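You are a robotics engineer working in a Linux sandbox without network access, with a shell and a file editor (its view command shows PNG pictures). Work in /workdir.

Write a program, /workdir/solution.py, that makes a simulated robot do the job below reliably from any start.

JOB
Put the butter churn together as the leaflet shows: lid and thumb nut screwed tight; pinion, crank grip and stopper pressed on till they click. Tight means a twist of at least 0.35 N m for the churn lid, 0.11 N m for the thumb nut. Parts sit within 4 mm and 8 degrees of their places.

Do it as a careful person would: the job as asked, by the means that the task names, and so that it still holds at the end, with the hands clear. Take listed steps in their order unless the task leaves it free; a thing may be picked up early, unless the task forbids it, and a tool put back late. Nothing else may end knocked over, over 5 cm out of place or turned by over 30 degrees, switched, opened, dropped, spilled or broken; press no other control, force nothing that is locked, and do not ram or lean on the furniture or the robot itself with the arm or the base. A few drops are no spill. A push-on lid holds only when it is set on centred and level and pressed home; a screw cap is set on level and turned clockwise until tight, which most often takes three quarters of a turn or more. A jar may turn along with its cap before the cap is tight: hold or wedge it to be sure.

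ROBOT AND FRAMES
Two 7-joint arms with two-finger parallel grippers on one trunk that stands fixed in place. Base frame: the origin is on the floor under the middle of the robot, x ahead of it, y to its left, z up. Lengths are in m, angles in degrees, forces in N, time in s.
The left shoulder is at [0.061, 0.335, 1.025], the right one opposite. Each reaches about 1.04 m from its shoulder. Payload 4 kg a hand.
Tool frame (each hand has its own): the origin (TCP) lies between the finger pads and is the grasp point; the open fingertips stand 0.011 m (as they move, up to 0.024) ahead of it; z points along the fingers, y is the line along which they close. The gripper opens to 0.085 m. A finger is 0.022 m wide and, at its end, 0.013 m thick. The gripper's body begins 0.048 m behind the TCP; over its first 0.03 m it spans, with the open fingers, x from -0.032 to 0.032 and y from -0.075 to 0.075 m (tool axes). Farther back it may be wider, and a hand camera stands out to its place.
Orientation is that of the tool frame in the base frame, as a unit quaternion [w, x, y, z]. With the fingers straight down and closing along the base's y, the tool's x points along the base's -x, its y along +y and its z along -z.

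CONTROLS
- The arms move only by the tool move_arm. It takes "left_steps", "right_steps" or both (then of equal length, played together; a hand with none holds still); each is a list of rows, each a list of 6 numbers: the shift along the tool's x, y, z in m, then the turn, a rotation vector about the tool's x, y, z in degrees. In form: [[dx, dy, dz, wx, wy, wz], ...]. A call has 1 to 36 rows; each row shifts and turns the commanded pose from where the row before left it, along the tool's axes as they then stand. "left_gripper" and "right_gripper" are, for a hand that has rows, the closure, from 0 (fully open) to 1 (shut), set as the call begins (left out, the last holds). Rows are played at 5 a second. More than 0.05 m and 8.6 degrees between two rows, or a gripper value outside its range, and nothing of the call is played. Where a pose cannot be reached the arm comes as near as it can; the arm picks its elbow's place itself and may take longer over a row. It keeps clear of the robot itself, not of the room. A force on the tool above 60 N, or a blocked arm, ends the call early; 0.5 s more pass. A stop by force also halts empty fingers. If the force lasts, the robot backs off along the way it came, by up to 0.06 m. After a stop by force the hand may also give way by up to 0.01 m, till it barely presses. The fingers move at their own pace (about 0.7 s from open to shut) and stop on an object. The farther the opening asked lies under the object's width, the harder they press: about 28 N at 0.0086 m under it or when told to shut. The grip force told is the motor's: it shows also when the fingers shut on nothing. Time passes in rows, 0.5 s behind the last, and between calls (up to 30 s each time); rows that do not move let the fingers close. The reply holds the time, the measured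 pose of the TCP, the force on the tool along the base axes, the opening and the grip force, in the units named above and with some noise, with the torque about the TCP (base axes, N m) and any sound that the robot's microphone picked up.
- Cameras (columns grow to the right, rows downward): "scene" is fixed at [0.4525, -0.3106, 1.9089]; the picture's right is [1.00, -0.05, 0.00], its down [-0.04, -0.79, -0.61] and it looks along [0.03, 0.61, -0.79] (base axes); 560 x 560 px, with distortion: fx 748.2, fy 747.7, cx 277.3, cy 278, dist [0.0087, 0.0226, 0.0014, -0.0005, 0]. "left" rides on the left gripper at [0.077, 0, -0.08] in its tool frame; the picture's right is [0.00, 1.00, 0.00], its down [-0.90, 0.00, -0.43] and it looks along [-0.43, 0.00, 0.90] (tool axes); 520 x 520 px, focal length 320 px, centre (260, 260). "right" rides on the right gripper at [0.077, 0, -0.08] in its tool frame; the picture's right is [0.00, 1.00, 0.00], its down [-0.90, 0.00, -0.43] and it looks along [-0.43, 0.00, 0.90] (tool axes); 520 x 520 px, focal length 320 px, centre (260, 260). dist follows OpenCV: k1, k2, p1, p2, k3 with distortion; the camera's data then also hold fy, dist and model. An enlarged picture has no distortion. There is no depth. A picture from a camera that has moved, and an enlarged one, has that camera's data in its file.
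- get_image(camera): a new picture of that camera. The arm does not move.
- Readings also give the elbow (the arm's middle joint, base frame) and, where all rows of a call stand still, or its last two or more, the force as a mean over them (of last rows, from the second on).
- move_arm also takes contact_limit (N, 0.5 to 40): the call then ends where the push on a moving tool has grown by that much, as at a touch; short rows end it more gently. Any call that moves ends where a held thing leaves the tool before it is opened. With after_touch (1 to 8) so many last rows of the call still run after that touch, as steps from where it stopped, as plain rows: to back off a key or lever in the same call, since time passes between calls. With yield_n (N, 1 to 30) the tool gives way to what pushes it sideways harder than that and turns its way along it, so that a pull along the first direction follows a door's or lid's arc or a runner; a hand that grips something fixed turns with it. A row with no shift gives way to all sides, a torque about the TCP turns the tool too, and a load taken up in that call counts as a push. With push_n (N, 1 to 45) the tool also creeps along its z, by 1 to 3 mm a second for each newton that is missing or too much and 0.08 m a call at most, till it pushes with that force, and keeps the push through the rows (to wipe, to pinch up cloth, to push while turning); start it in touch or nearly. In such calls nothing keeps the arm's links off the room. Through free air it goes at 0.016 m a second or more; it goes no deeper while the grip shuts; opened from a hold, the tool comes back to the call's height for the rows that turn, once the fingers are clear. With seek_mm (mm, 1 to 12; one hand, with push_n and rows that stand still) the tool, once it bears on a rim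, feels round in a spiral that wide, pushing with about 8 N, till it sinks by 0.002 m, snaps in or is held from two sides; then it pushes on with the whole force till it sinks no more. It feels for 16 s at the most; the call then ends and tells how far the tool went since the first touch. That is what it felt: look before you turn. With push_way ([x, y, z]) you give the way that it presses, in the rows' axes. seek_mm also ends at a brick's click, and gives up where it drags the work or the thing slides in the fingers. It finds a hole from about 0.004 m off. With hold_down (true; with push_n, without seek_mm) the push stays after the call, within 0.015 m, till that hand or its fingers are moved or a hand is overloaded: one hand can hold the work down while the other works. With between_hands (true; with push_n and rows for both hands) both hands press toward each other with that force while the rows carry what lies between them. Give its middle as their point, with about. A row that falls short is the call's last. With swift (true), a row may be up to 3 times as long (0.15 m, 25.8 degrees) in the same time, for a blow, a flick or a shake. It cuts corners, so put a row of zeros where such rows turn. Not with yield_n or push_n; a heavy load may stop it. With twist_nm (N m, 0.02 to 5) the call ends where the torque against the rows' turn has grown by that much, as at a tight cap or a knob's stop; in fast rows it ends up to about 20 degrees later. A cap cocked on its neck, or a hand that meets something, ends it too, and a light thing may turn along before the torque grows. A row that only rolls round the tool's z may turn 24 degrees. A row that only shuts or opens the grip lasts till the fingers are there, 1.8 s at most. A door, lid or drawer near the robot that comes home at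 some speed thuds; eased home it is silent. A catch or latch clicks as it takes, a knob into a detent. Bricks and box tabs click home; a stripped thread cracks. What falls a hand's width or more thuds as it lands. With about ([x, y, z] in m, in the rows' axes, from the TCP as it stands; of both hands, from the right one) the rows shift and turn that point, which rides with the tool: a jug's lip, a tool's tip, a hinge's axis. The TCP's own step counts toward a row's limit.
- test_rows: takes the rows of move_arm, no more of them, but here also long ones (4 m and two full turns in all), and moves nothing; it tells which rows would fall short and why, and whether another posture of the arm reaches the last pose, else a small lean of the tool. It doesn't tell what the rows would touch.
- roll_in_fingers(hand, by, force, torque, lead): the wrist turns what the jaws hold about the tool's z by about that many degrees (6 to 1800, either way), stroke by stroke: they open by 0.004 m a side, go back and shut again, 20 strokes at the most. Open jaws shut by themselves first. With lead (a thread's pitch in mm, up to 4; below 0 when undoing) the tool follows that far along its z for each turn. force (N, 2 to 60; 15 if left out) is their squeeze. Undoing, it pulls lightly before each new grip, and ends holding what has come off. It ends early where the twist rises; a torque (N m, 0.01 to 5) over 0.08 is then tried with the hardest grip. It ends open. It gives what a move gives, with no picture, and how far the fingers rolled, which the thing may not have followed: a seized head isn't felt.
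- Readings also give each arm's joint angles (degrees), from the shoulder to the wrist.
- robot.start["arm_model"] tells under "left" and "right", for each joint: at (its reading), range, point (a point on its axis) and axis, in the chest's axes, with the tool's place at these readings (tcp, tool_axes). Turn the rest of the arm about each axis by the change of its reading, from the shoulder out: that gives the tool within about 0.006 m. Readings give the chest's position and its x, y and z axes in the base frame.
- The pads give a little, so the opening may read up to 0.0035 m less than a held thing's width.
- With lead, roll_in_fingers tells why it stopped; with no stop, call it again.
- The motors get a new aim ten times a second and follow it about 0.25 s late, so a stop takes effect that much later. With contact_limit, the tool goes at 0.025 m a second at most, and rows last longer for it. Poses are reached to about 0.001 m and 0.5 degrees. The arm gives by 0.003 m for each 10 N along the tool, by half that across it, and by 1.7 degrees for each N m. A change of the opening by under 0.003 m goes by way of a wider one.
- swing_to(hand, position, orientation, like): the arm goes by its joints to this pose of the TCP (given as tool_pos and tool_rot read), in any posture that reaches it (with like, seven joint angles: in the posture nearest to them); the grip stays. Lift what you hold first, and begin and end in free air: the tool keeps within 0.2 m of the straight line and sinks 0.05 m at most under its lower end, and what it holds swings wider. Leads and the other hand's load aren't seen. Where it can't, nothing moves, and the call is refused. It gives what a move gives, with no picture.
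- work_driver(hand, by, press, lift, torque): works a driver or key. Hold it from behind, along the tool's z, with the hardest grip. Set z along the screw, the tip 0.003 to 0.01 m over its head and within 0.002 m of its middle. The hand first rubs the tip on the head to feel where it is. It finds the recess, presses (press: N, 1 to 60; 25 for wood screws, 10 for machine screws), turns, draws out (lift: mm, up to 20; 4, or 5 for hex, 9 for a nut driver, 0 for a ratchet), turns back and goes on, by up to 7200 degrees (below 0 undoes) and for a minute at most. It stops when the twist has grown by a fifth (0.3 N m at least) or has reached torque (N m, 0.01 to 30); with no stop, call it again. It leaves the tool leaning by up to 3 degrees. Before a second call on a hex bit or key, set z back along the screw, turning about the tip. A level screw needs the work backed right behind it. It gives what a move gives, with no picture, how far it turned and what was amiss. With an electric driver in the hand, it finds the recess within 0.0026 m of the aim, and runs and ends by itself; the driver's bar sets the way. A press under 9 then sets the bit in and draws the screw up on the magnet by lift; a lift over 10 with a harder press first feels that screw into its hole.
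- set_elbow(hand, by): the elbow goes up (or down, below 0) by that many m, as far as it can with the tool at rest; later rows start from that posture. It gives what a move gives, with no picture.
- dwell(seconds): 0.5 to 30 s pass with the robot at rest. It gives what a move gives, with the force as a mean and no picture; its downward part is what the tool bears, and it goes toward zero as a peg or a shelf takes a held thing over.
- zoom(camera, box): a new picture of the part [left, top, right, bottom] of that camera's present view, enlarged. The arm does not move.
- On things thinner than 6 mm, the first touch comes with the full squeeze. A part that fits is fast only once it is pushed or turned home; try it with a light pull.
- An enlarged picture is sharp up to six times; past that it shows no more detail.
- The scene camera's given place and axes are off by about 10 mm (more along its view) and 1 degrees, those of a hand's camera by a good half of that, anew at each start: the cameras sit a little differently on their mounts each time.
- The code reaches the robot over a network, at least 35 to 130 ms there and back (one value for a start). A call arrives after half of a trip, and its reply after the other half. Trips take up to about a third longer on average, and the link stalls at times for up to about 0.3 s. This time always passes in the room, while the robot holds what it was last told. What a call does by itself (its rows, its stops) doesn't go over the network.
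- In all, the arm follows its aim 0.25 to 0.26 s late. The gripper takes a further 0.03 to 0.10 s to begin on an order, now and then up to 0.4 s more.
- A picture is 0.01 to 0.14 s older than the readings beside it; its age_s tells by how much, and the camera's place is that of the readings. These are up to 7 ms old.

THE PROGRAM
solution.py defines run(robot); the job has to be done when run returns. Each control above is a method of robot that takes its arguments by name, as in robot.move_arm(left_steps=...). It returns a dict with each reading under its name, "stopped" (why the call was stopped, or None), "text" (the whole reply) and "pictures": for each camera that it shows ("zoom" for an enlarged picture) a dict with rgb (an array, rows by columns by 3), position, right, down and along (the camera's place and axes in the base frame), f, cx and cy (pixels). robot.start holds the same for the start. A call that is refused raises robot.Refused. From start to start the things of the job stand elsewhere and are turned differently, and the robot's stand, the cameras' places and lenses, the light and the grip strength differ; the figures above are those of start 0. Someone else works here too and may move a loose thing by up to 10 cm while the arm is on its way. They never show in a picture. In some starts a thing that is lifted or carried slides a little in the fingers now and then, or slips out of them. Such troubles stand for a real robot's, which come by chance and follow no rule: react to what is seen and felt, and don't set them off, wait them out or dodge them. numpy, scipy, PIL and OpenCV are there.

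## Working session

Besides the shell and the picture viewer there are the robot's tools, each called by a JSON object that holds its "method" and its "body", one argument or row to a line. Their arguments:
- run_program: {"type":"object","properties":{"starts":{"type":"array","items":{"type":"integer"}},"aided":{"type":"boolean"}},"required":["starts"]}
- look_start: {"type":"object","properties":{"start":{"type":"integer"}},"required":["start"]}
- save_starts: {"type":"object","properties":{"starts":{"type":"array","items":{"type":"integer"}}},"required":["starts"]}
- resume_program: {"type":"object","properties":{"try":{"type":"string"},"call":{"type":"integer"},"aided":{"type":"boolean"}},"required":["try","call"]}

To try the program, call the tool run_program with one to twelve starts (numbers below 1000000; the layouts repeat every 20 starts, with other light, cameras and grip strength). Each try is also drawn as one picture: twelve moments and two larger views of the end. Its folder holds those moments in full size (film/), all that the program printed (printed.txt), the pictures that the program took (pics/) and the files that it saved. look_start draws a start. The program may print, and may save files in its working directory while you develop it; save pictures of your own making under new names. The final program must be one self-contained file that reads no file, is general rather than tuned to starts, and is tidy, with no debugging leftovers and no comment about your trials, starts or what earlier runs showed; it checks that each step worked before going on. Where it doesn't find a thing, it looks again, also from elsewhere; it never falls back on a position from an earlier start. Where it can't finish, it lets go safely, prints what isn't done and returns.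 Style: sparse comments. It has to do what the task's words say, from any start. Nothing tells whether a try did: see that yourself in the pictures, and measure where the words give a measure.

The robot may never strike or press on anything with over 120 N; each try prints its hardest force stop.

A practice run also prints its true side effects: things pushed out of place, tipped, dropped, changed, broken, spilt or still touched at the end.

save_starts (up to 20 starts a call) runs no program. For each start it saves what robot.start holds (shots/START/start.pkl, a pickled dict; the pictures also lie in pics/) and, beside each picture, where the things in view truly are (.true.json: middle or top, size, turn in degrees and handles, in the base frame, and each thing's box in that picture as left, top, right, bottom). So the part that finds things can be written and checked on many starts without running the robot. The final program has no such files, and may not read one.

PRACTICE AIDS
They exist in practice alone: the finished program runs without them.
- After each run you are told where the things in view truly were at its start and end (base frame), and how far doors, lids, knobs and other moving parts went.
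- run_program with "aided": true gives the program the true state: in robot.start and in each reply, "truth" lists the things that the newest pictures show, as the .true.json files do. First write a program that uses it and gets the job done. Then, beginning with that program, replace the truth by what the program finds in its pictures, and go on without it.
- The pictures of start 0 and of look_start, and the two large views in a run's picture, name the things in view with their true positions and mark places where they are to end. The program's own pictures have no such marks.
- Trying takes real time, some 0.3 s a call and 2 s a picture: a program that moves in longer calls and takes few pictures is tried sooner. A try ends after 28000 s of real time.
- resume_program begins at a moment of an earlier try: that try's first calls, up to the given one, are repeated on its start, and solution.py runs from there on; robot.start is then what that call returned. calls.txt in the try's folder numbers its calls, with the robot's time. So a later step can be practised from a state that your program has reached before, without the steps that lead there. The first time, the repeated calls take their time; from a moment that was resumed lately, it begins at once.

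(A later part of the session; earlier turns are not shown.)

```bash
cd /workdir; sed -n '/^table/,$p' runs/009*/log.txt | cut -c1-250
```

```text
table 0.740045960093191 mount [0.0005 0.0033 0.0005]
MARK cal call 21
> pick dasher
 > travel (475.0,668.0,962.0 yaw 180.0 tilt 180.0) 0.0300
  #22 t33.9 move_arm {steps: 8, gripper: 0.647} (473.8,667.6,962.3 yaw -0.1 tilt 0.3) F [0.6, 0.9, 0.0] Tz 0.01 w 0.03 q7 -122.8
 > fit_on_table dasher (475.0,668.0,748.0 yaw 35.0 tilt 0.0)
 < fit_on_table Fit(476.0,670.2,748.0 yaw 34.8 tilt 0.0) s=0.65 
 #24 t36.2 move_arm {steps: 3} (477.1,670.6,920.9 yaw -0.1 tilt 0.3) F [0.4, 0.8, -0.3] Tz 0.03 w 0.03 q7 -121.4
 #25 t37.8 move_arm {steps: 4, contact_limit: 8} (476.7,670.1,902.4 yaw 0.3 tilt 0.3) F [-0.7, -0.1, -0.1] Tz 0.01 w 0.03 q7 -120.8
 #26 t38.8 move_arm {steps: 2} (475.8,669.7,902.5 yaw -0.1 tilt 0.3) F [-0.4, 0.8, -0.2] Tz 0.04 w 0.03 q7 -120.6
 #27 t39.8 move_arm {steps: 2} (475.1,670.7,901.2 yaw -0.1 tilt 0.3) F [-0.9, -0.7, -0.1] Tz -0.02 w 0.03 q7 -120.1
 #28 t40.7 move_arm {steps: 2} (476.7,670.2,902.5 yaw 0.5 tilt 0.4) F [1.1, -0.4, 0.0] Tz 0.01 w 0.03 q7 -121.1
 #29 t41.9 move_arm {steps: 1, gripper: 1.0} (477.0,670.1,902.7 yaw 0.5 tilt 0.3) F [0.3, -0.1, 0.1] Tz 0.02 w 0.0082 q7 -121.1
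 #30 t43.2 move_arm {steps: 4} (477.8,670.1,932.7 yaw 0.5 tilt 0.2) F [0.0, -1.1, -1.0] Tz 0.04 w 0.0082 q7 -122.2
 > check_grip
 < check_grip Fit(478.1,671.6,778.0 yaw 34.9 tilt 0.9) s=0.62 in_hand (0.6,0.1,-155.2 yaw 34.6 tilt 0.9)
> travel (592.5,451.8,1039.3 yaw 155.5 tilt 179.1)
 #32 t46.5 move_arm {steps: 12} (591.1,451.1,1039.4 yaw -24.7 tilt 0.9) F [-0.2, -0.5, -0.6] Tz -0.01 w 0.0082 q7 -129.8
> fit_on_table jar (545.4,473.6,740.0 yaw -62.0 tilt 0.0)
< fit_on_table Fit(545.3,474.7,740.1 yaw -62.4 tilt 0.0) s=0.75 
#34 t48.2 move_arm {steps: 4} (546.2,474.0,1040.7 yaw -24.7 tilt 0.9) F [-0.7, 0.0, -0.9] Tz 0.03 w 0.0082 q7 -125.9
> check_grip
< check_grip Fit(545.1,476.2,885.8 yaw 9.7 tilt 0.2) s=0.62 in_hand (0.7,-0.0,-155.5 yaw 34.4 tilt 0.9)
#36 t50.4 move_arm {steps: 7} (546.9,474.1,935.1 yaw -24.7 tilt 0.8) F [-0.2, 0.0, -0.7] Tz -0.04 w 0.0082 q7 -123.1
#37 t51.4 move_arm {steps: 2} (547.0,474.2,935.4 yaw -24.7 tilt 0.8) F [-0.3, 0.9, -0.8] Tz -0.01 w 0.0082 q7 -123.0
#38 t52.3 move_arm {steps: 2} (545.9,472.3,936.1 yaw -24.7 tilt 1.1) F [0.0, 0.1, -0.7] Tz -0.03 w 0.0082 q7 -123.6
#39 t53.3 move_arm {steps: 2} (546.7,473.5,935.5 yaw -24.7 tilt 0.8) F [0.0, -0.1, -0.7] Tz -0.01 w 0.0082 q7 -123.1
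> lower (545.3,474.7,744.0 yaw 9.7 tilt 0.0)
 #40 t55.9 move_arm {steps: 10, contact_limit: 5} (546.3,473.4,901.6 yaw -24.7 tilt 1.0) F [-0.8, -1.8, 4.2] Tz -0.02 w 0.0082 q7 -122.6
< lower 0.0021 
> release 0.0300
 #41 t57.4 move_arm {steps: 1, gripper: 0.647} (546.2,473.3,901.6 yaw -24.7 tilt 1.0) F [0.7, 0.3, -0.3] Tz -0.01 w 0.03 q7 -122.6
#42 t58.8 move_arm {steps: 4} (545.6,473.7,968.8 yaw -24.7 tilt 0.8) F [0.1, -0.5, 0.7] Tz 0.01 w 0.03 q7 -124.6
MARK dasher call 42
> pick lid
 > travel (735.0,368.0,843.8 yaw 162.0 tilt 180.0) 0.0520
  #43 t61.9 move_arm {steps: 11, gripper: 0.388} (735.4,367.7,844.2 yaw -17.9 tilt 0.1) F [0.4, -0.9, -0.3] Tz -0.01 w 0.0521 q7 -147.9
 > fit_on_table lid (735.0,368.0,740.0 yaw -18.0 tilt 0.0)
 < fit_on_table Fit(734.2,370.3,740.1 yaw -18.3 tilt 0.0) s=0.61 
 #45 t63.6 move_arm {steps: 3} (733.6,371.4,803.2 yaw -18.4 tilt 0.6) F [0.0, -0.8, 1.0] Tz -0.01 w 0.0521 q7 -146.4
 #46 t65.2 move_arm {steps: 4, contact_limit: 8} (734.5,370.1,784.2 yaw -18.4 tilt 0.3) F [-0.2, -0.2, 0.1] Tz -0.01 w 0.0521 q7 -146.1
 #47 t66.2 move_arm {steps: 2} (734.7,370.1,784.6 yaw -17.9 tilt 0.3) F [0.4, 0.0, -0.1] Tz 0.01 w 0.0521 q7 -146.5
 #48 t67.1 move_arm {steps: 2} (733.7,370.2,783.8 yaw -18.4 tilt 0.4) F [0.5, -0.7, 0.3] Tz -0.02 w 0.0521 q7 -145.8
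 #49 t68.1 move_arm {steps: 2} (734.5,370.8,783.6 yaw -18.4 tilt 0.2) F [-0.6, -0.4, 0.4] Tz 0.01 w 0.0521 q7 -146.0
 #50 t69.2 move_arm {steps: 1, gripper: 1.0} (734.6,370.5,784.1 yaw -18.4 tilt 0.4) F [-0.2, -1.2, 2.1] Tz 0.01 w 0.0298 q7 -146.0
 #51 t70.6 move_arm {steps: 4} (734.4,370.6,813.4 yaw -18.4 tilt 0.2) F [-0.3, -0.3, -1.8] Tz -0.01 w 0.0298 q7 -146.6
 > check_grip
 < check_grip Fit(734.7,372.3,769.3 yaw -18.4 tilt 0.3) s=0.63 in_hand (0.3,0.5,-44.4 yaw -0.0 tilt 0.4)
> travel (582.1,403.9,974.5 yaw 117.7 tilt 179.6)
 #53 t74.1 move_arm {steps: 13} (582.3,402.3,974.3 yaw -62.1 tilt 0.3) F [0.5, -0.4, -0.9] Tz 0.0 w 0.0298 q7 -99.5
> fit_on_table jar (545.3,474.7,740.0 yaw -62.4 tilt 0.0)
< fit_on_table Fit(545.4,474.4,740.1 yaw -62.1 tilt 0.0) s=0.66 
> sight_shaft
< sight_shaft [0.5458 0.4744 0.9085] 
> check_grip
< check_grip Fit(582.8,403.7,930.2 yaw -61.9 tilt 0.2) s=0.63 in_hand (0.3,0.5,-44.5 yaw 0.2 tilt 0.3)
#57 t76.4 move_arm {steps: 4} (545.2,474.5,975.4 yaw -62.2 tilt 0.2) F [-0.8, -0.1, -2.3] Tz -0.03 w 0.0298 q7 -90.2
#58 t77.3 move_arm {steps: 2} (545.3,474.4,974.3 yaw -62.8 tilt 0.2) F [-0.3, 0.0, -2.0] Tz -0.02 w 0.0298 q7 -89.8
> lower (545.8,474.4,883.5 yaw -62.1 tilt 0.0) (545.4,474.4,875.1 yaw -62.1 tilt 0.0)
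 #59 t80.7 move_arm {steps: 14, contact_limit: 5} (544.9,475.1,919.0 yaw -62.3 tilt 0.3) F [-0.8, -0.2, -2.0] Tz 0.03 w 0.0298 q7 -88.7
< lower -0.0005 
#60 t81.7 move_arm {steps: 2} (545.1,474.7,919.9 yaw -62.3 tilt 0.6) F [0.1, 1.0, -1.1] Tz -0.03 w 0.0298 q7 -88.3
#61 t82.6 move_arm {steps: 2} (544.3,473.9,920.0 yaw -62.3 tilt 0.2) F [-0.7, 0.1, -0.9] Tz -0.02 w 0.0298 q7 -88.7
#62 t83.6 move_arm {steps: 2} (545.1,475.2,919.2 yaw -62.3 tilt 0.2) F [-0.1, 0.3, -2.8] Tz -0.01 w 0.0298 q7 -88.6
> lower (545.4,474.4,845.1 yaw -62.1 tilt 0.0)
 #63 t85.2 move_arm {steps: 8, contact_limit: 5} (545.3,473.9,902.0 yaw -62.3 tilt 0.3) F [0.7, -0.1, -2.6] Tz -0.01 w 0.0298 q7 -88.1 stopped in row 5 (left hand): the force on the tool changed by as much as was asked; the commanded pose now lies on
< lower 0.0125 
MARK lid_on call 63
#64 t86.8 dwell {seconds: 1} (545.3,473.9,902.0 yaw -62.3 tilt 0.3) F [0.1, -0.3, -3.4] Tz -0.01 w 0.0298 q7 -88.1
```

```bash
cd /workdir && ls -la . dev runs && wc -l dev/*.py
```

```text
.:
total 76
drwxr-xr-x  8 agent agent  4096 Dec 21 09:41 .
drwxr-xr-x 22 root  root   4096 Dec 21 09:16 ..
drwxr-xr-x  2 agent agent  4096 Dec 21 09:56 dev
drwxr-xr-x  2 agent agent  4096 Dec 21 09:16 pics
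drwxr-xr-x 14 agent agent  4096 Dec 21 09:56 runs
drwxr-xr-x 22 agent agent  4096 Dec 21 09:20 shots
-rw-r--r--  1 agent agent 38355 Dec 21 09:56 solution.py
drwxr-xr-x  3 agent agent  4096 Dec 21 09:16 start0
drwxr-xr-x  2 agent agent  4096 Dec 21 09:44 v

dev:
total 120
drwxr-xr-x 2 agent agent  4096 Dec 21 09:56 .
drwxr-xr-x 8 agent agent  4096 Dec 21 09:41 ..
-rw-r--r-- 1 agent agent  1831 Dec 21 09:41 a_geom.py
-rw-r--r-- 1 agent agent  2709 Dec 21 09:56 b2_parts.py
-rw-r--r-- 1 agent agent  5530 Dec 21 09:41 b_shapes.py
-rw-r--r-- 1 agent agent  7317 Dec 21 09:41 c_vision.py
-rw-r--r-- 1 agent agent  5519 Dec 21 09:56 d_hand.py
-rw-r--r-- 1 agent agent   756 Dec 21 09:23 e1.py
-rw-r--r-- 1 agent agent  1946 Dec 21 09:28 e2.py
-rw-r--r-- 1 agent agent  1731 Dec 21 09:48 e3.py
-rw-r--r-- 1 agent agent   573 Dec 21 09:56 e4.py
-rw-r--r-- 1 agent agent 10634 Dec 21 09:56 f_job.py
-rw-r--r-- 1 agent agent  2831 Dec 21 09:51 geo.py
-rw-r--r-- 1 agent agent  3304 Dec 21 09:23 lib0.py
-rwxr-xr-x 1 agent agent   639 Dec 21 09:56 mk.py
-rw-r--r-- 1 agent agent  1171 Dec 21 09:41 off.py
-rw-r--r-- 1 agent agent   952 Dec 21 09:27 ortho.py
-rwxr-xr-x 1 agent agent  1267 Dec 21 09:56 ov.py
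-rw-r--r-- 1 agent agent   771 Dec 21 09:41 t1.py
-rw-r--r-- 1 agent agent  1607 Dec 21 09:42 t2.py
-rw-r--r-- 1 agent agent  2403 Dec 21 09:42 t3.py
-rw-r--r-- 1 agent agent   252 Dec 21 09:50 t4.py
-rw-r--r-- 1 agent agent  1808 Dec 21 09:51 t5.py
-rw-r--r-- 1 agent agent  4242 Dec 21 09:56 z_dev.py

runs:
total 56
drwxr-xr-x 14 agent agent 4096 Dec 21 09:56 .
drwxr-xr-x  8 agent agent 4096 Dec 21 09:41 ..
drwxr-xr-x  3 agent agent 4096 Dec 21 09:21 002_start1
drwxr-xr-x  4 agent agent 4096 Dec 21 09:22 003_start1
drwxr-xr-x  4 agent agent 4096 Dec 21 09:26 004_start0
drwxr-xr-x  4 agent agent 4096 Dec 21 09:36 005_start0
drwxr-xr-x  4 agent agent 4096 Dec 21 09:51 007_start2
drwxr-xr-x  4 agent agent 4096 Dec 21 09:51 008_start10
drwxr-xr-x  4 agent agent 4096 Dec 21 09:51 008_start12
drwxr-xr-x  4 agent agent 4096 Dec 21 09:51 008_start17
drwxr-xr-x  4 agent agent 4096 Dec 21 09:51 008_start4
drwxr-xr-x  4 agent agent 4096 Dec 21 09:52 008_start5
drwxr-xr-x  4 agent agent 4096 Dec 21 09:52 008_start7
drwxr-xr-x  4 agent agent 4096 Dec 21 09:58 009_start2
   79 dev/a_geom.py
   43 dev/b2_parts.py
  123 dev/b_shapes.py
  153 dev/c_vision.py
  143 dev/d_hand.py
   17 dev/e1.py
   33 dev/e2.py
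   32 dev/e3.py
   11 dev/e4.py
  234 dev/f_job.py
   29 dev/geo.py
   59 dev/lib0.py
   10 dev/mk.py
   19 dev/off.py
   18 dev/ortho.py
   21 dev/ov.py
   14 dev/t1.py
   29 dev/t2.py
   37 dev/t3.py
    6 dev/t4.py
   29 dev/t5.py
   70 dev/z_dev.py
 1209 total
```

```bash
cd /workdir/dev && cat a_geom.py b_shapes.py b2_parts.py
```

```text
"""Puts the butter churn together with the left hand, in the leaflet's order."""
import cv2
import numpy as np
from scipy.optimize import least_squares
from scipy.spatial.transform import Rotation

MM = 0.001
UP = np.array([0.0, 0.0, 1.0])


# ---------------------------------------------------------------- geometry

def turn(axis, degrees):
    return Rotation.from_rotvec(np.asarray(axis, float) * degrees, degrees=True).as_matrix()


def spin(degrees):
    return turn(UP, degrees)


def wrap(angle, period=360.0):
    return (angle + period / 2) % period - period / 2


def unit(v):
    return v / np.linalg.norm(v, axis=-1, keepdims=True)


def bearing(v):
    return float(np.degrees(np.arctan2(v[1], v[0])))


def angle_between(a, b):
    return float(np.degrees(np.arccos(np.clip(unit(a) @ unit(b), -1, 1))))


class Pose:
    def __init__(self, p=(0, 0, 0), R=None):
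        self.p = np.array(p, float)
        self.R = np.eye(3) if R is None else np.array(R, float)

    def __matmul__(self, other):
        return Pose(self.p + self.R @ other.p, self.R @ other.R)

    def __call__(self, points):
        return np.asarray(points) @ self.R.T + self.p

    def inv(self):
        return Pose(-self.R.T @ self.p, self.R.T)

    def shifted(self, d):
        return Pose(self.p + d, self.R)

    def raised(self, dz):
        return self.shifted(UP * dz)

    def at_height(self, z):
        return self.raised(z - self.p[2])

    def turned(self, R, pivot):
        return Pose(pivot + R @ (self.p - pivot), R @ self.R)

    @property
    def axis(self):
        return self.R[:, 2]

    @property
    def yaw(self):
        return bearing(self.R[:, 0])

    @property
    def tilt(self):
        return angle_between(self.axis, UP)


def small_move(v):
    return Pose(v[:3], Rotation.from_rotvec(v[3:]).as_matrix())


# ------------------------------------------------------------------ shapes

def line_samples(a, b, gap):
    n = max(1, int(np.linalg.norm(b - a) / gap + 0.5))
    s = (np.arange(n)[:, None] + 0.5) / n
    return a + s * (b - a), np.tile(unit(b - a), (n, 1))


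class Lathe:
    """A turned solid. Outline and bore are (radius, height) lists in mm, from the bottom up."""

    def __init__(self, outline, bore=(), at=(0, 0, 0), R=None, clear=False, smooth=False):
        self.outline = np.array(outline, float) * MM
        self.bore = np.array(bore, float).reshape(-1, 2) * MM
        self.pose = Pose(np.array(at) * MM, R)
        self.clear, self.smooth = clear, smooth

    def contains(self, P):
        r, z = np.hypot(P[..., 0], P[..., 1]), P[..., 2]
        hit = r < np.interp(z, self.outline[:, 1], self.outline[:, 0], 0, 0)
        if len(self.bore):
            hit &= r >= np.interp(z, self.bore[:, 1], self.bore[:, 0], 0, 0)
        return hit

    def rings(self, gap, profile):
        for r, z in profile:
            a = np.linspace(0, 2 * np.pi, max(10, int(2 * np.pi * r / gap)), endpoint=False)
            c, s = np.cos(a), np.sin(a)
            yield np.column_stack([r * c, r * s, z + 0 * a]), np.column_stack([-s, c, 0 * a])

    def skin(self, gap):
        return np.vstack([p for p, _ in self.rings(gap, self.outline)])

    def edges(self, eye, gap):
        if not self.smooth:
            yield from self.rings(gap, np.vstack([self.outline, self.bore]))
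        away = max(np.hypot(eye[0], eye[1]), 1e-6)
        for (r0, z0), (r1, z1) in zip(self.outline, self.outline[1:]):
            if z1 - z0 < 1e-4:
                continue
            cos = (r0 + (r1 - r0) / (z1 - z0) * (eye[2] - z0)) / away
            for side in (-1, 1) if abs(cos) < 1 else ():
                a = np.arctan2(eye[1], eye[0]) + side * np.arccos(cos)
                d = np.array([np.cos(a), np.sin(a), 0])
                yield line_samples(r0 * d + z0 * UP, r1 * d + z1 * UP, gap)


class Prism:
    """A star-shaped polygon in mm, drawn up between two heights."""

    def __init__(self, corners, z0, z1, at=(0, 0, 0), R=None, bore=0, upright_edges=True):
        self.corners = np.column_stack([np.array(corners, float) * MM, np.zeros(len(corners))])
        self.z, self.bore = (z0 * MM, z1 * MM), bore * MM
        self.pose = Pose(np.array(at) * MM, R)
        self.clear, self.upright_edges = False, upright_edges
        rim = np.vstack([np.linspace(a, b, 30, endpoint=False) for a, b in self.sides()])
        angles = np.arctan2(rim[:, 1], rim[:, 0])
        self.radius = np.interp(np.linspace(-np.pi, np.pi, 1441), angles,
                                np.hypot(rim[:, 0], rim[:, 1]), period=2 * np.pi)

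    def sides(self):
        return zip(self.corners, np.roll(self.corners, -1, axis=0))

    def contains(self, P):
        hit = (P[..., 2] > self.z[0]) & (P[..., 2] < self.z[1])
        x, y = P[hit][:, 0], P[hit][:, 1]
        r = np.hypot(x, y)
        hit[hit] = (r < self.radius[(np.arctan2(y, x) * 720 / np.pi + 720.5).astype(int)]) & (r >= self.bore)
        return hit

    def skin(self, gap):
        return np.vstack([self.corners + z * UP for z in self.z])

    def edges(self, eye, gap):
        for a, b in self.sides():
            for z in self.z:
                yield line_samples(a + z * UP, b + z * UP, gap)
            if self.upright_edges:
                yield line_samples(a + self.z[0] * UP, a + self.z[1] * UP, 2 * gap)


def box(length, width, z0, z1, at=(0, 0, 0), R=None):
    x, y = length / 2, width / 2
    return Prism([(x, y), (-x, y), (-x, -y), (x, -y)], z0, z1, at, R)


def cog(count, root, tip, foot, crest, z0, z1, bore=0):
    """A toothed disc; foot and crest are a tooth's widths as shares of the pitch."""
    tooth = ((-foot, root), (-crest, tip), (crest, tip), (foot, root))
    polar = [(2 * np.pi * (k + share / 2) / count, r) for k in range(count) for share, r in tooth]
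    return Prism([(r * np.cos(a), r * np.sin(a)) for a, r in polar], z0, z1, bore=bore, upright_edges=False)


class Shape:
    """Solids that make up one thing; it looks the same after a turn by `period` degrees (0: round)."""

    def __init__(self, solids, period=0):
        self.solids, self.period = solids, period
        self.skin = np.vstack([s.pose(s.skin(3 * MM)) for s in solids])
        self.middle = (self.skin.min(0) + self.skin.max(0)) / 2
        self.reach = np.linalg.norm(self.skin - self.middle, axis=1).max()
        self.height = self.skin[:, 2].max()

    def contains(self, P):
        hit = np.zeros(P.shape[:-1], bool)
        near = np.linalg.norm(P - self.middle, axis=-1) < self.reach
        Q = P[near]
        hit[near] = np.any([s.contains(s.pose.inv()(Q)) for s in self.solids if not s.clear], axis=0)
        return hit

    def hides(self, P, eye, start=0.7 * MM):
        length = min(np.linalg.norm(P - self.middle, axis=1).max() + self.reach, 0.25)
        steps = start + length * np.linspace(0, 1, 60) ** 1.7
        return self.contains(P[:, None] + unit(eye - P)[:, None] * steps[:, None]).any(axis=1)

    def edges(self, eye, gap):
        """Points and directions of the edges that show from `eye`, in the shape's own frame."""
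        found = [(s.pose(p), t @ s.pose.R.T) for s in self.solids for p, t in s.edges(s.pose.inv()(eye), gap)]
        P, T = (np.vstack(part) for part in zip(*found))
        shown = ~self.hides(P + unit(eye - P) * 0.3 * MM + 0.1 * MM * unit(P - self.middle), eye)
        return P[shown], T[shown]


class Part:
    """`width` lies between the pads, the fingertips reach down to `tips` at `along` its x (all mm)."""

    def __init__(self, shape, width, tips, along=0):
        self.shape, self.width = shape, width * MM
        self.hold = np.array([along, 0, tips]) * MM


SHAFT = Lathe([(2.6, 0), (3.9, 1.5), (3.9, 160.7), (2.7, 162)])
PARTS = {
    "dasher": Part(Shape([SHAFT] + [box(62, 5.8, z, z + 24, R=spin(a)) for z, a in
                                    ((26, 0), (26, 90), (58, 45), (58, 135))], 90), 8, 130),
    "lid": Part(Shape([
        Lathe([(50.1, 0), (50.1, 17.6), (15, 17.6), (15, 32.7)],
              [(47, 0), (46, 14), (8.1, 14), (8.1, 31.3), (9.4, 32.7)]),
        Lathe([(12, 17.6), (12, 28.7)], [(7.4, 17.6), (7.4, 27.3), (8.7, 28.7)], at=(-33, 0, 0)),
        Lathe([(10.9, 17.6), (10.9, 41.5), (4, 41.5), (4, 84), (3, 85)], at=(36.5, 0, 0)),
        box(20, 21, 17.6, 32, at=(25, 0, 0))], 360), 30, 20.5),
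    "bush": Part(Shape([Lathe([(7.1, 0), (8.6, 1.5), (8.6, 12), (13.4, 12), (13.4, 20)],
                              [(5.8, 0), (4.3, 1.5), (4.3, 20)])]), 26.8, 13),
    "pinion": Part(Shape([Lathe([(9.35, 0), (9.35, 18.1), (8, 20)], [(5.7, 0), (4.1, 1.6), (4.1, 12)]),
                          cog(10, 9.35, 11.1, 0.7, 0.24, 0, 8.1, bore=6)], 36), 18.7, 9.5),
    "gear": Part(Shape([Lathe([(11, 8), (11, 25)], [(4.3, 8), (4.3, 25)]),
                        cog(26, 24.7, 26.9, 0.79, 0.24, 0, 8, bore=4.3)], 360 / 26), 22, 11),
    "crank": Part(Shape([Lathe([(11, 0), (11, 12)], [(5.3, 0), (4.2, 1), (4.2, 12)]),
                         Lathe([(10.9, 0), (10.9, 12), (4, 12), (4, 30.4), (2.4, 32)], at=(60, 0, 0)),
                         box(44, 13.4, 0.4, 11.4, at=(30, 0, 0))], 360), 14, 2, along=25),
    "nut": Part(Shape([Lathe([(8.9, 0), (8.9, 8.9)], [(5.5, 0), (4, 1.5), (4, 8.9)]),
                       cog(12, 12.85, 13.8, 0.98, 0.22, 8.9, 22)], 30), 27.7, 10),
    "grip": Part(Shape([Lathe([(9.5, 0), (9.5, 21.7), (13, 29.1), (13, 38.5), (7.9, 44)],
                              [(5.5, 0), (4.1, 1.5), (4.1, 20)])]), 26, 24),
    "stopper": Part(Shape([Lathe([(5.9, 0), (7.3, 1.5), (7.3, 10), (10.45, 10), (10.45, 26), (8.8, 28)])]), 21, 12),
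}
SHAPES = {name: part.shape for name, part in PARTS.items()}
SHAPES["block"] = Shape([Lathe([(27.9, 0), (27.9, 7.6), (15.9, 7.6), (15.9, 28)], [(4.5, 8), (4.5, 28)])])
SHAPES["jar"] = Shape([
    Lathe([(12.8, 5), (12.8, 30.4)], [(4.2, 5), (4.2, 26.1), (8.1, 30.4)]),
    Lathe([(55.4, 72.4)], clear=True),
    Lathe([(44.8, 125)], [(40.8, 125)], clear=True),
    Lathe([(55.5, 3), (55.5, 92)], clear=True, smooth=True),
    Lathe([(7, 40), (7, 85)], at=(-102, 0, 0), clear=True, smooth=True)], 360)
```

```bash
cd /workdir/dev && cat c_vision.py d_hand.py
```

```text
# ------------------------------------------------------------------ vision

class View:
    """A picture with its camera's pose, corrected by the mounting error `mount`."""

    def __init__(self, picture, mount=None):
        self.told = Pose(picture["position"], Rotation.from_matrix(
            np.column_stack([picture[k] for k in ("right", "down", "along")])).as_matrix())
        self.pose = self.told @ (mount or Pose())
        self.f, self.centre = picture["f"], np.array([picture["cx"], picture["cy"]]) - 0.5
        self.rgb = np.asarray(picture["rgb"], np.float32)
        self.size = np.array(self.rgb.shape[1::-1])
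        self.tone = np.log(cv2.GaussianBlur(self.rgb, (0, 0), 0.9) + 25)
        self.screens, self.fields = [], {}

    def project(self, X):
        C = (np.asarray(X) - self.pose.p) @ self.pose.R
        return self.centre + self.f * C[..., :2] / np.maximum(C[..., 2:], 1e-3)

    def rays(self, U):
        U = (np.asarray(U, float) - self.centre) / self.f
        return np.concatenate([U, np.ones_like(U[..., :1])], axis=-1) @ self.pose.R.T

    def on_plane(self, U, z):
        d = self.rays(U)
        return self.pose.p + d * (z - self.pose.p[2]) / d[..., 2:]

    def scale(self, X):
        return self.f / ((X - self.pose.p) @ self.pose.axis)

    def sample(self, image, U):
        flat = np.asarray(U, np.float32).reshape(-1, U.shape[-2], 2)
        out = cv2.remap(image, flat, None, cv2.INTER_LINEAR, borderMode=cv2.BORDER_REPLICATE)
        return out.reshape(U.shape[:-1] + image.shape[2:])

    def sees(self, X, margin=3):
        U = self.project(X)
        seen = ((U > margin) & (U < self.size - 1 - margin)).all(axis=1)
        for shape, pose in self.screens:
            back = pose.inv()
            seen &= ~shape.hides(back(X), back(self.pose.p))
        return seen

    def outline(self, shape, pose, gap):
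        """The shape's edges as they should show: points in its frame, pixels and pixel normals."""
        P, T = shape.edges(pose.inv()(self.pose.p), gap)
        X = pose(P)
        U = self.project(X)
        along = self.project(pose(P + 1e-4 * T)) - U
        keep = self.sees(X) & (np.linalg.norm(along, axis=1) > 2e-5 * self.scale(X))
        return P[keep], U[keep], unit(along[keep])[:, ::-1] * [1, -1]

    def contrast(self, U, N, span):
        """Edge strength along each normal, at whole pixels from -span to span."""
        steps = np.arange(-span - 1, span + 2)[:, None]
        line = U[:, None] + N[:, None] * steps
        side = N[:, None, ::-1] * [1.5, -1.5]
        tone = sum(self.sample(self.tone, line + k * side) for k in (-1, 0, 1)) / 3
        change = (tone[:, 2:] - tone[:, :-2]) / 2
        grey = change.mean(axis=2, keepdims=True)
        return np.sqrt(grey[..., 0] ** 2 + 2 * ((change - grey) ** 2).sum(axis=2))

    def edge_field(self, pitch):
        """Edge directions as doubled angles, their length the edge's weight, spread over `pitch` pixels."""
        pitch = max(1, round(pitch))
        if pitch not in self.fields:
            dx, dy = (cv2.Sobel(self.tone, cv2.CV_32F, *d) / 8 for d in ((1, 0), (0, 1)))
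            dx, dy = (np.dstack([d.mean(axis=2), 1.4 * (d - d.mean(axis=2, keepdims=True))]) for d in (dx, dy))
            xx, yy, xy = (dx * dx).sum(axis=2), (dy * dy).sum(axis=2), (dx * dy).sum(axis=2)
            field = np.dstack([xx - yy, 2 * xy]) / (xx + yy + (1.5 * EDGE_CONTRAST) ** 2)[..., None]
            self.fields[pitch] = cv2.GaussianBlur(field.astype(np.float32), (0, 0), 0.5 * pitch)
        return self.fields[pitch]

    def match(self, U, N, width):
        """For each edge point the offset to the likeliest edge near it, and that edge's weight."""
        span = int(2.5 * width) + 2
        g = self.contrast(U, N, span)
        offsets = np.arange(1 - span, span)
        peak = (g[:, 1:-1] >= g[:, :-2]) & (g[:, 1:-1] > g[:, 2:])
        strength = g[:, 1:-1] ** 2 / (g[:, 1:-1] ** 2 + EDGE_CONTRAST ** 2) * peak
        best = np.argmax(strength * g[:, 1:-1] ** 0.3 * np.exp(-0.5 * (offsets / width) ** 2), axis=1)
        i = np.arange(len(U))
        a, b, c = g[i, best], g[i, best + 1], g[i, best + 2]
        return offsets[best] + np.clip(0.5 * (c - a) / (2 * b - a - c + 1e-9), -0.5, 0.5), strength[i, best]


EDGE_CONTRAST = 0.015


class Fit:
    def __init__(self, pose, score, matches=()):
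        self.pose, self.score, self.matches = pose, score, matches


def edge_gap(shape):
    return max(1.2 * MM, shape.reach / 25)


def refine(views, shape, pose, freedom, axes=None, widths=(1.5, 0.8, 0.4, 0.3)):
    """Pull the shape's edges onto the pictures' edges.

    `freedom` is how far it may be off along and about `axes` (mm, degrees); widths are in mm.
    """
    sigma = np.concatenate([np.multiply(freedom[:3], MM), np.radians(freedom[3:])])
    axes = np.eye(3) if axes is None else axes
    total, score, matches = np.zeros(6), 0.0, []
    for width in widths:
        pivot = pose(shape.middle)
        rows, gaps, weights, spreads, matches = [], [], [], [], []
        for view in views:
            P, U, N = view.outline(shape, pose, edge_gap(shape))
            if len(P) < 12:
                continue
            X = pose(P)
            spread = max(width * MM * view.scale(pivot), 1.2)
            offset, weight = view.match(U, N, spread)
            pull = np.column_stack([((view.project(X + 1e-5 * a) - U) * N).sum(axis=1) / 1e-5 for a in np.eye(3)])
            rows.append(np.hstack([pull @ axes, np.cross(X - pivot, pull) @ axes]) * sigma)
            gaps.append(offset)
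            weights.append(weight)
            spreads.append(np.full(len(P), spread))
            matches.append((view, P, U + N * offset[:, None], N, weight))
        if not rows:
            return Fit(pose, 0.0)
        J, gap, weight, spread = np.vstack(rows), *map(np.concatenate, (gaps, weights, spreads))
        step = np.zeros(6)
        for _ in range(6):
            w = weight / (1 + ((gap - J @ step) / (0.6 * spread)) ** 2) / (2 * spread) ** 2
            step = np.linalg.solve(J.T @ (J * w[:, None]) + np.eye(6), J.T @ (w * gap) - total)
        total += step
        move = step * sigma
        pose = pose.turned(Rotation.from_rotvec(axes @ move[3:]).as_matrix(), pivot).shifted(axes @ move[:3])
        score = float(np.mean(weight * np.exp(-0.5 * ((gap - J @ step) / (0.8 * spread)) ** 2)))
    return Fit(pose, score, matches)


def slide(view, shape, pose, reach, axes=None):
    """Try the shape's outline at every shift within `reach` along the first two `axes`."""
    axes = np.eye(3) if axes is None else axes
    P, U, N = view.outline(shape, pose, 1.6 * edge_gap(shape))
    if len(P) < 12:
        return Fit(pose, 0.0)
    middle = pose(shape.middle)
    pitch = max(0.5 * MM, 1 / view.scale(middle), reach / 25)
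    ticks = np.arange(-int(reach / pitch), int(reach / pitch) + 1) * pitch
    shifts = np.dstack(np.meshgrid(ticks, ticks)).reshape(-1, 2) @ axes[:, :2].T
    pixels = view.project(pose(P)[None] + shifts[:, None])
    field = view.sample(view.edge_field(pitch * view.scale(middle)), pixels)
    across = np.column_stack([N[:, 0] ** 2 - N[:, 1] ** 2, 2 * N[:, 0] * N[:, 1]])
    scores = (field * across).sum(axis=2).mean(axis=1)
    return Fit(pose.shifted(shifts[np.argmax(scores)]), float(scores.max()))


# -------------------------------------------------------------------- hand

FINGERS_DOWN = np.diag([-1.0, 1.0, -1.0])
CAMERA = Pose((0.077, 0, -0.08), turn((0, 1, 0), -25.4) @ spin(90))
PICTURE = 520
FOCAL = 320.0
WIDEST = 0.085
SHOULDER = np.array([0.061, 0.335, 1.025])
REACH = 0.715
STILL = [0.0] * 6


def pointing(yaw, lean=0.0):
    """Fingers down; `lean` tips them away from the camera's side."""
    return spin(yaw) @ FINGERS_DOWN @ turn((0, 1, 0), -lean)


def tip_reach(opening):
    """How far the fingertips stand ahead of the TCP."""
    return np.sqrt(0.057 ** 2 - (opening / 2 - 0.006) ** 2) - 0.033


def finger_shape(opening):
    half, tip = opening / 2 / MM, tip_reach(opening) / MM
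    return Shape([box(64, 150, -100, -48)] + [
        box(length, thick, z0, z1, at=(0, side * (half + gap + thick / 2), 0))
        for side in (-1, 1) for length, thick, gap, z0, z1 in ((23, 18, -0.5, tip - 39, tip + 0.5),
                                                               (40, 45, 1, -50, tip - 36))])


def hand_boxes(opening):
    """Corners of the boxes that hold the hand, in the tool frame."""
    half, tip = opening / 2, tip_reach(opening)
    return np.array([
        [(-0.011, half, -0.05), (0.011, half + 0.014, tip)],
        [(-0.011, -half - 0.014, -0.05), (0.011, -half, tip)],
        [(-0.02, half, -0.05), (0.02, half + 0.03, tip - 0.03)],
        [(-0.02, -half - 0.03, -0.05), (0.02, -half, tip - 0.03)],
        [(-0.032, -0.075, -0.12), (0.032, 0.075, -0.04)],
        [(-0.075, -0.025, -0.2), (0.11, 0.025, -0.068)],
        [(-0.05, -0.05, -0.36), (0.09, 0.05, -0.11)]])


def clearance(tool, opening, points):
    low, high = hand_boxes(opening).transpose(1, 0, 2)
    P = tool.inv()(points)[:, None]
    out = np.maximum(low - P, P - high)
    return float((np.linalg.norm(np.maximum(out, 0), axis=2) + np.minimum(out.max(axis=2), 0)).min())


def stretch(tool):
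    """How far the wrist would be from the shoulder."""
    return float(np.linalg.norm(tool.p - 0.31 * tool.axis - SHOULDER))


def wrist_turn(tool):
    """The hand's yaw against the arm's own bearing; the wrist's range is about -340 to 0."""
    return wrap(bearing(-tool.R[:, 0]) - bearing(tool.p - SHOULDER) + 170) - 170


class Lost(Exception):
    """What the hand held has left it."""


class Hand:
    def __init__(self, robot, side):
        self.robot, self.side = robot, side
        self.reply = robot.start
        self.mount = Pose()
        self.heard = ""

    def read(self, name):
        return self.reply[f"{self.side}_{name}"]

    @property
    def pose(self):
        w, x, y, z = self.read("tool_rot")
        return Pose(self.read("tool_pos"), Rotation.from_quat([x, y, z, w]).as_matrix())

    @property
    def opening(self):
        return self.read("opening")

    def note(self, reply):
        self.reply = reply
        self.heard += " " + str(reply.get("heard", ""))
        return reply["stopped"]

    def play(self, rows, opening=None, **options):
        if opening is not None:
            options[f"{self.side}_gripper"] = float(np.clip(1 - opening / WIDEST, 0, 1))
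        for i in range(0, len(rows), 36):
            chunk = [[float(v) for v in row] for row in rows[i:i + 36]]
            stopped = self.note(self.robot.move_arm(**{f"{self.side}_steps": chunk}, **options))
            if stopped:
                return stopped
        return None

    def rows(self, path, speed=0.045, rate=8.2):
        """Rows through the poses of `path`, each at most `speed` m and `rate` degrees."""
        rows, here = [], self.pose
        for goal in path:
            swing = Rotation.from_matrix(here.R.T @ goal.R).as_rotvec(degrees=True)
            shift = goal.p - here.p
            n = int(max(np.linalg.norm(shift) / speed, np.linalg.norm(swing) / rate)) + 1
            R = here.R
            for _ in range(n):
                rows.append(np.concatenate([R.T @ shift, swing]) / n)
                R = R @ Rotation.from_rotvec(swing / n, degrees=True).as_matrix()
            here = goal
        return rows

    def go(self, *path, opening=None, speed=0.045, **options):
        rows = self.rows(path, speed)
        return self.play(rows[:-1] + [0.7 * rows[-1], 0.3 * rows[-1], STILL], opening, **options)

    def settle(self, goal):
        for _ in range(3):
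            here = self.pose
            if np.linalg.norm(here.p - goal.p) < 0.3 * MM and angle_between(here.axis, goal.axis) < 0.3:
                return
            self.play(self.rows([goal]) + [STILL])

    def shows(self, point):
        x, y, z = (self.pose @ CAMERA).inv()(point)
        u, v = FOCAL * x / z, FOCAL * y / z
        return z > 0 and abs(u) < 215 and -215 < v < (170 if abs(u) < 1000 * self.opening - 20 else 25)

    def look(self, point=None, size=None, box=None):
        """A picture of `size` m about `point`, or of a box of the camera's view."""
        if box is None:
            camera = self.pose @ CAMERA @ self.mount
            x, y, z = camera.inv()(point)
            half = int(np.clip(FOCAL * size / z / 2, 43, PICTURE / 2))
            u, v = np.clip(PICTURE / 2 + FOCAL * np.array([x, y]) / z, half, PICTURE - half).astype(int)
            box = (u - half, v - half, u + half, v + half)
        reply = self.robot.zoom(camera=self.side, box=[int(b) for b in box])
        view = View(reply["pictures"]["zoom"], self.mount)
        view.tool = view.told @ CAMERA.inv()
        view.screens = [(finger_shape(self.opening), view.tool)]
        return view
```

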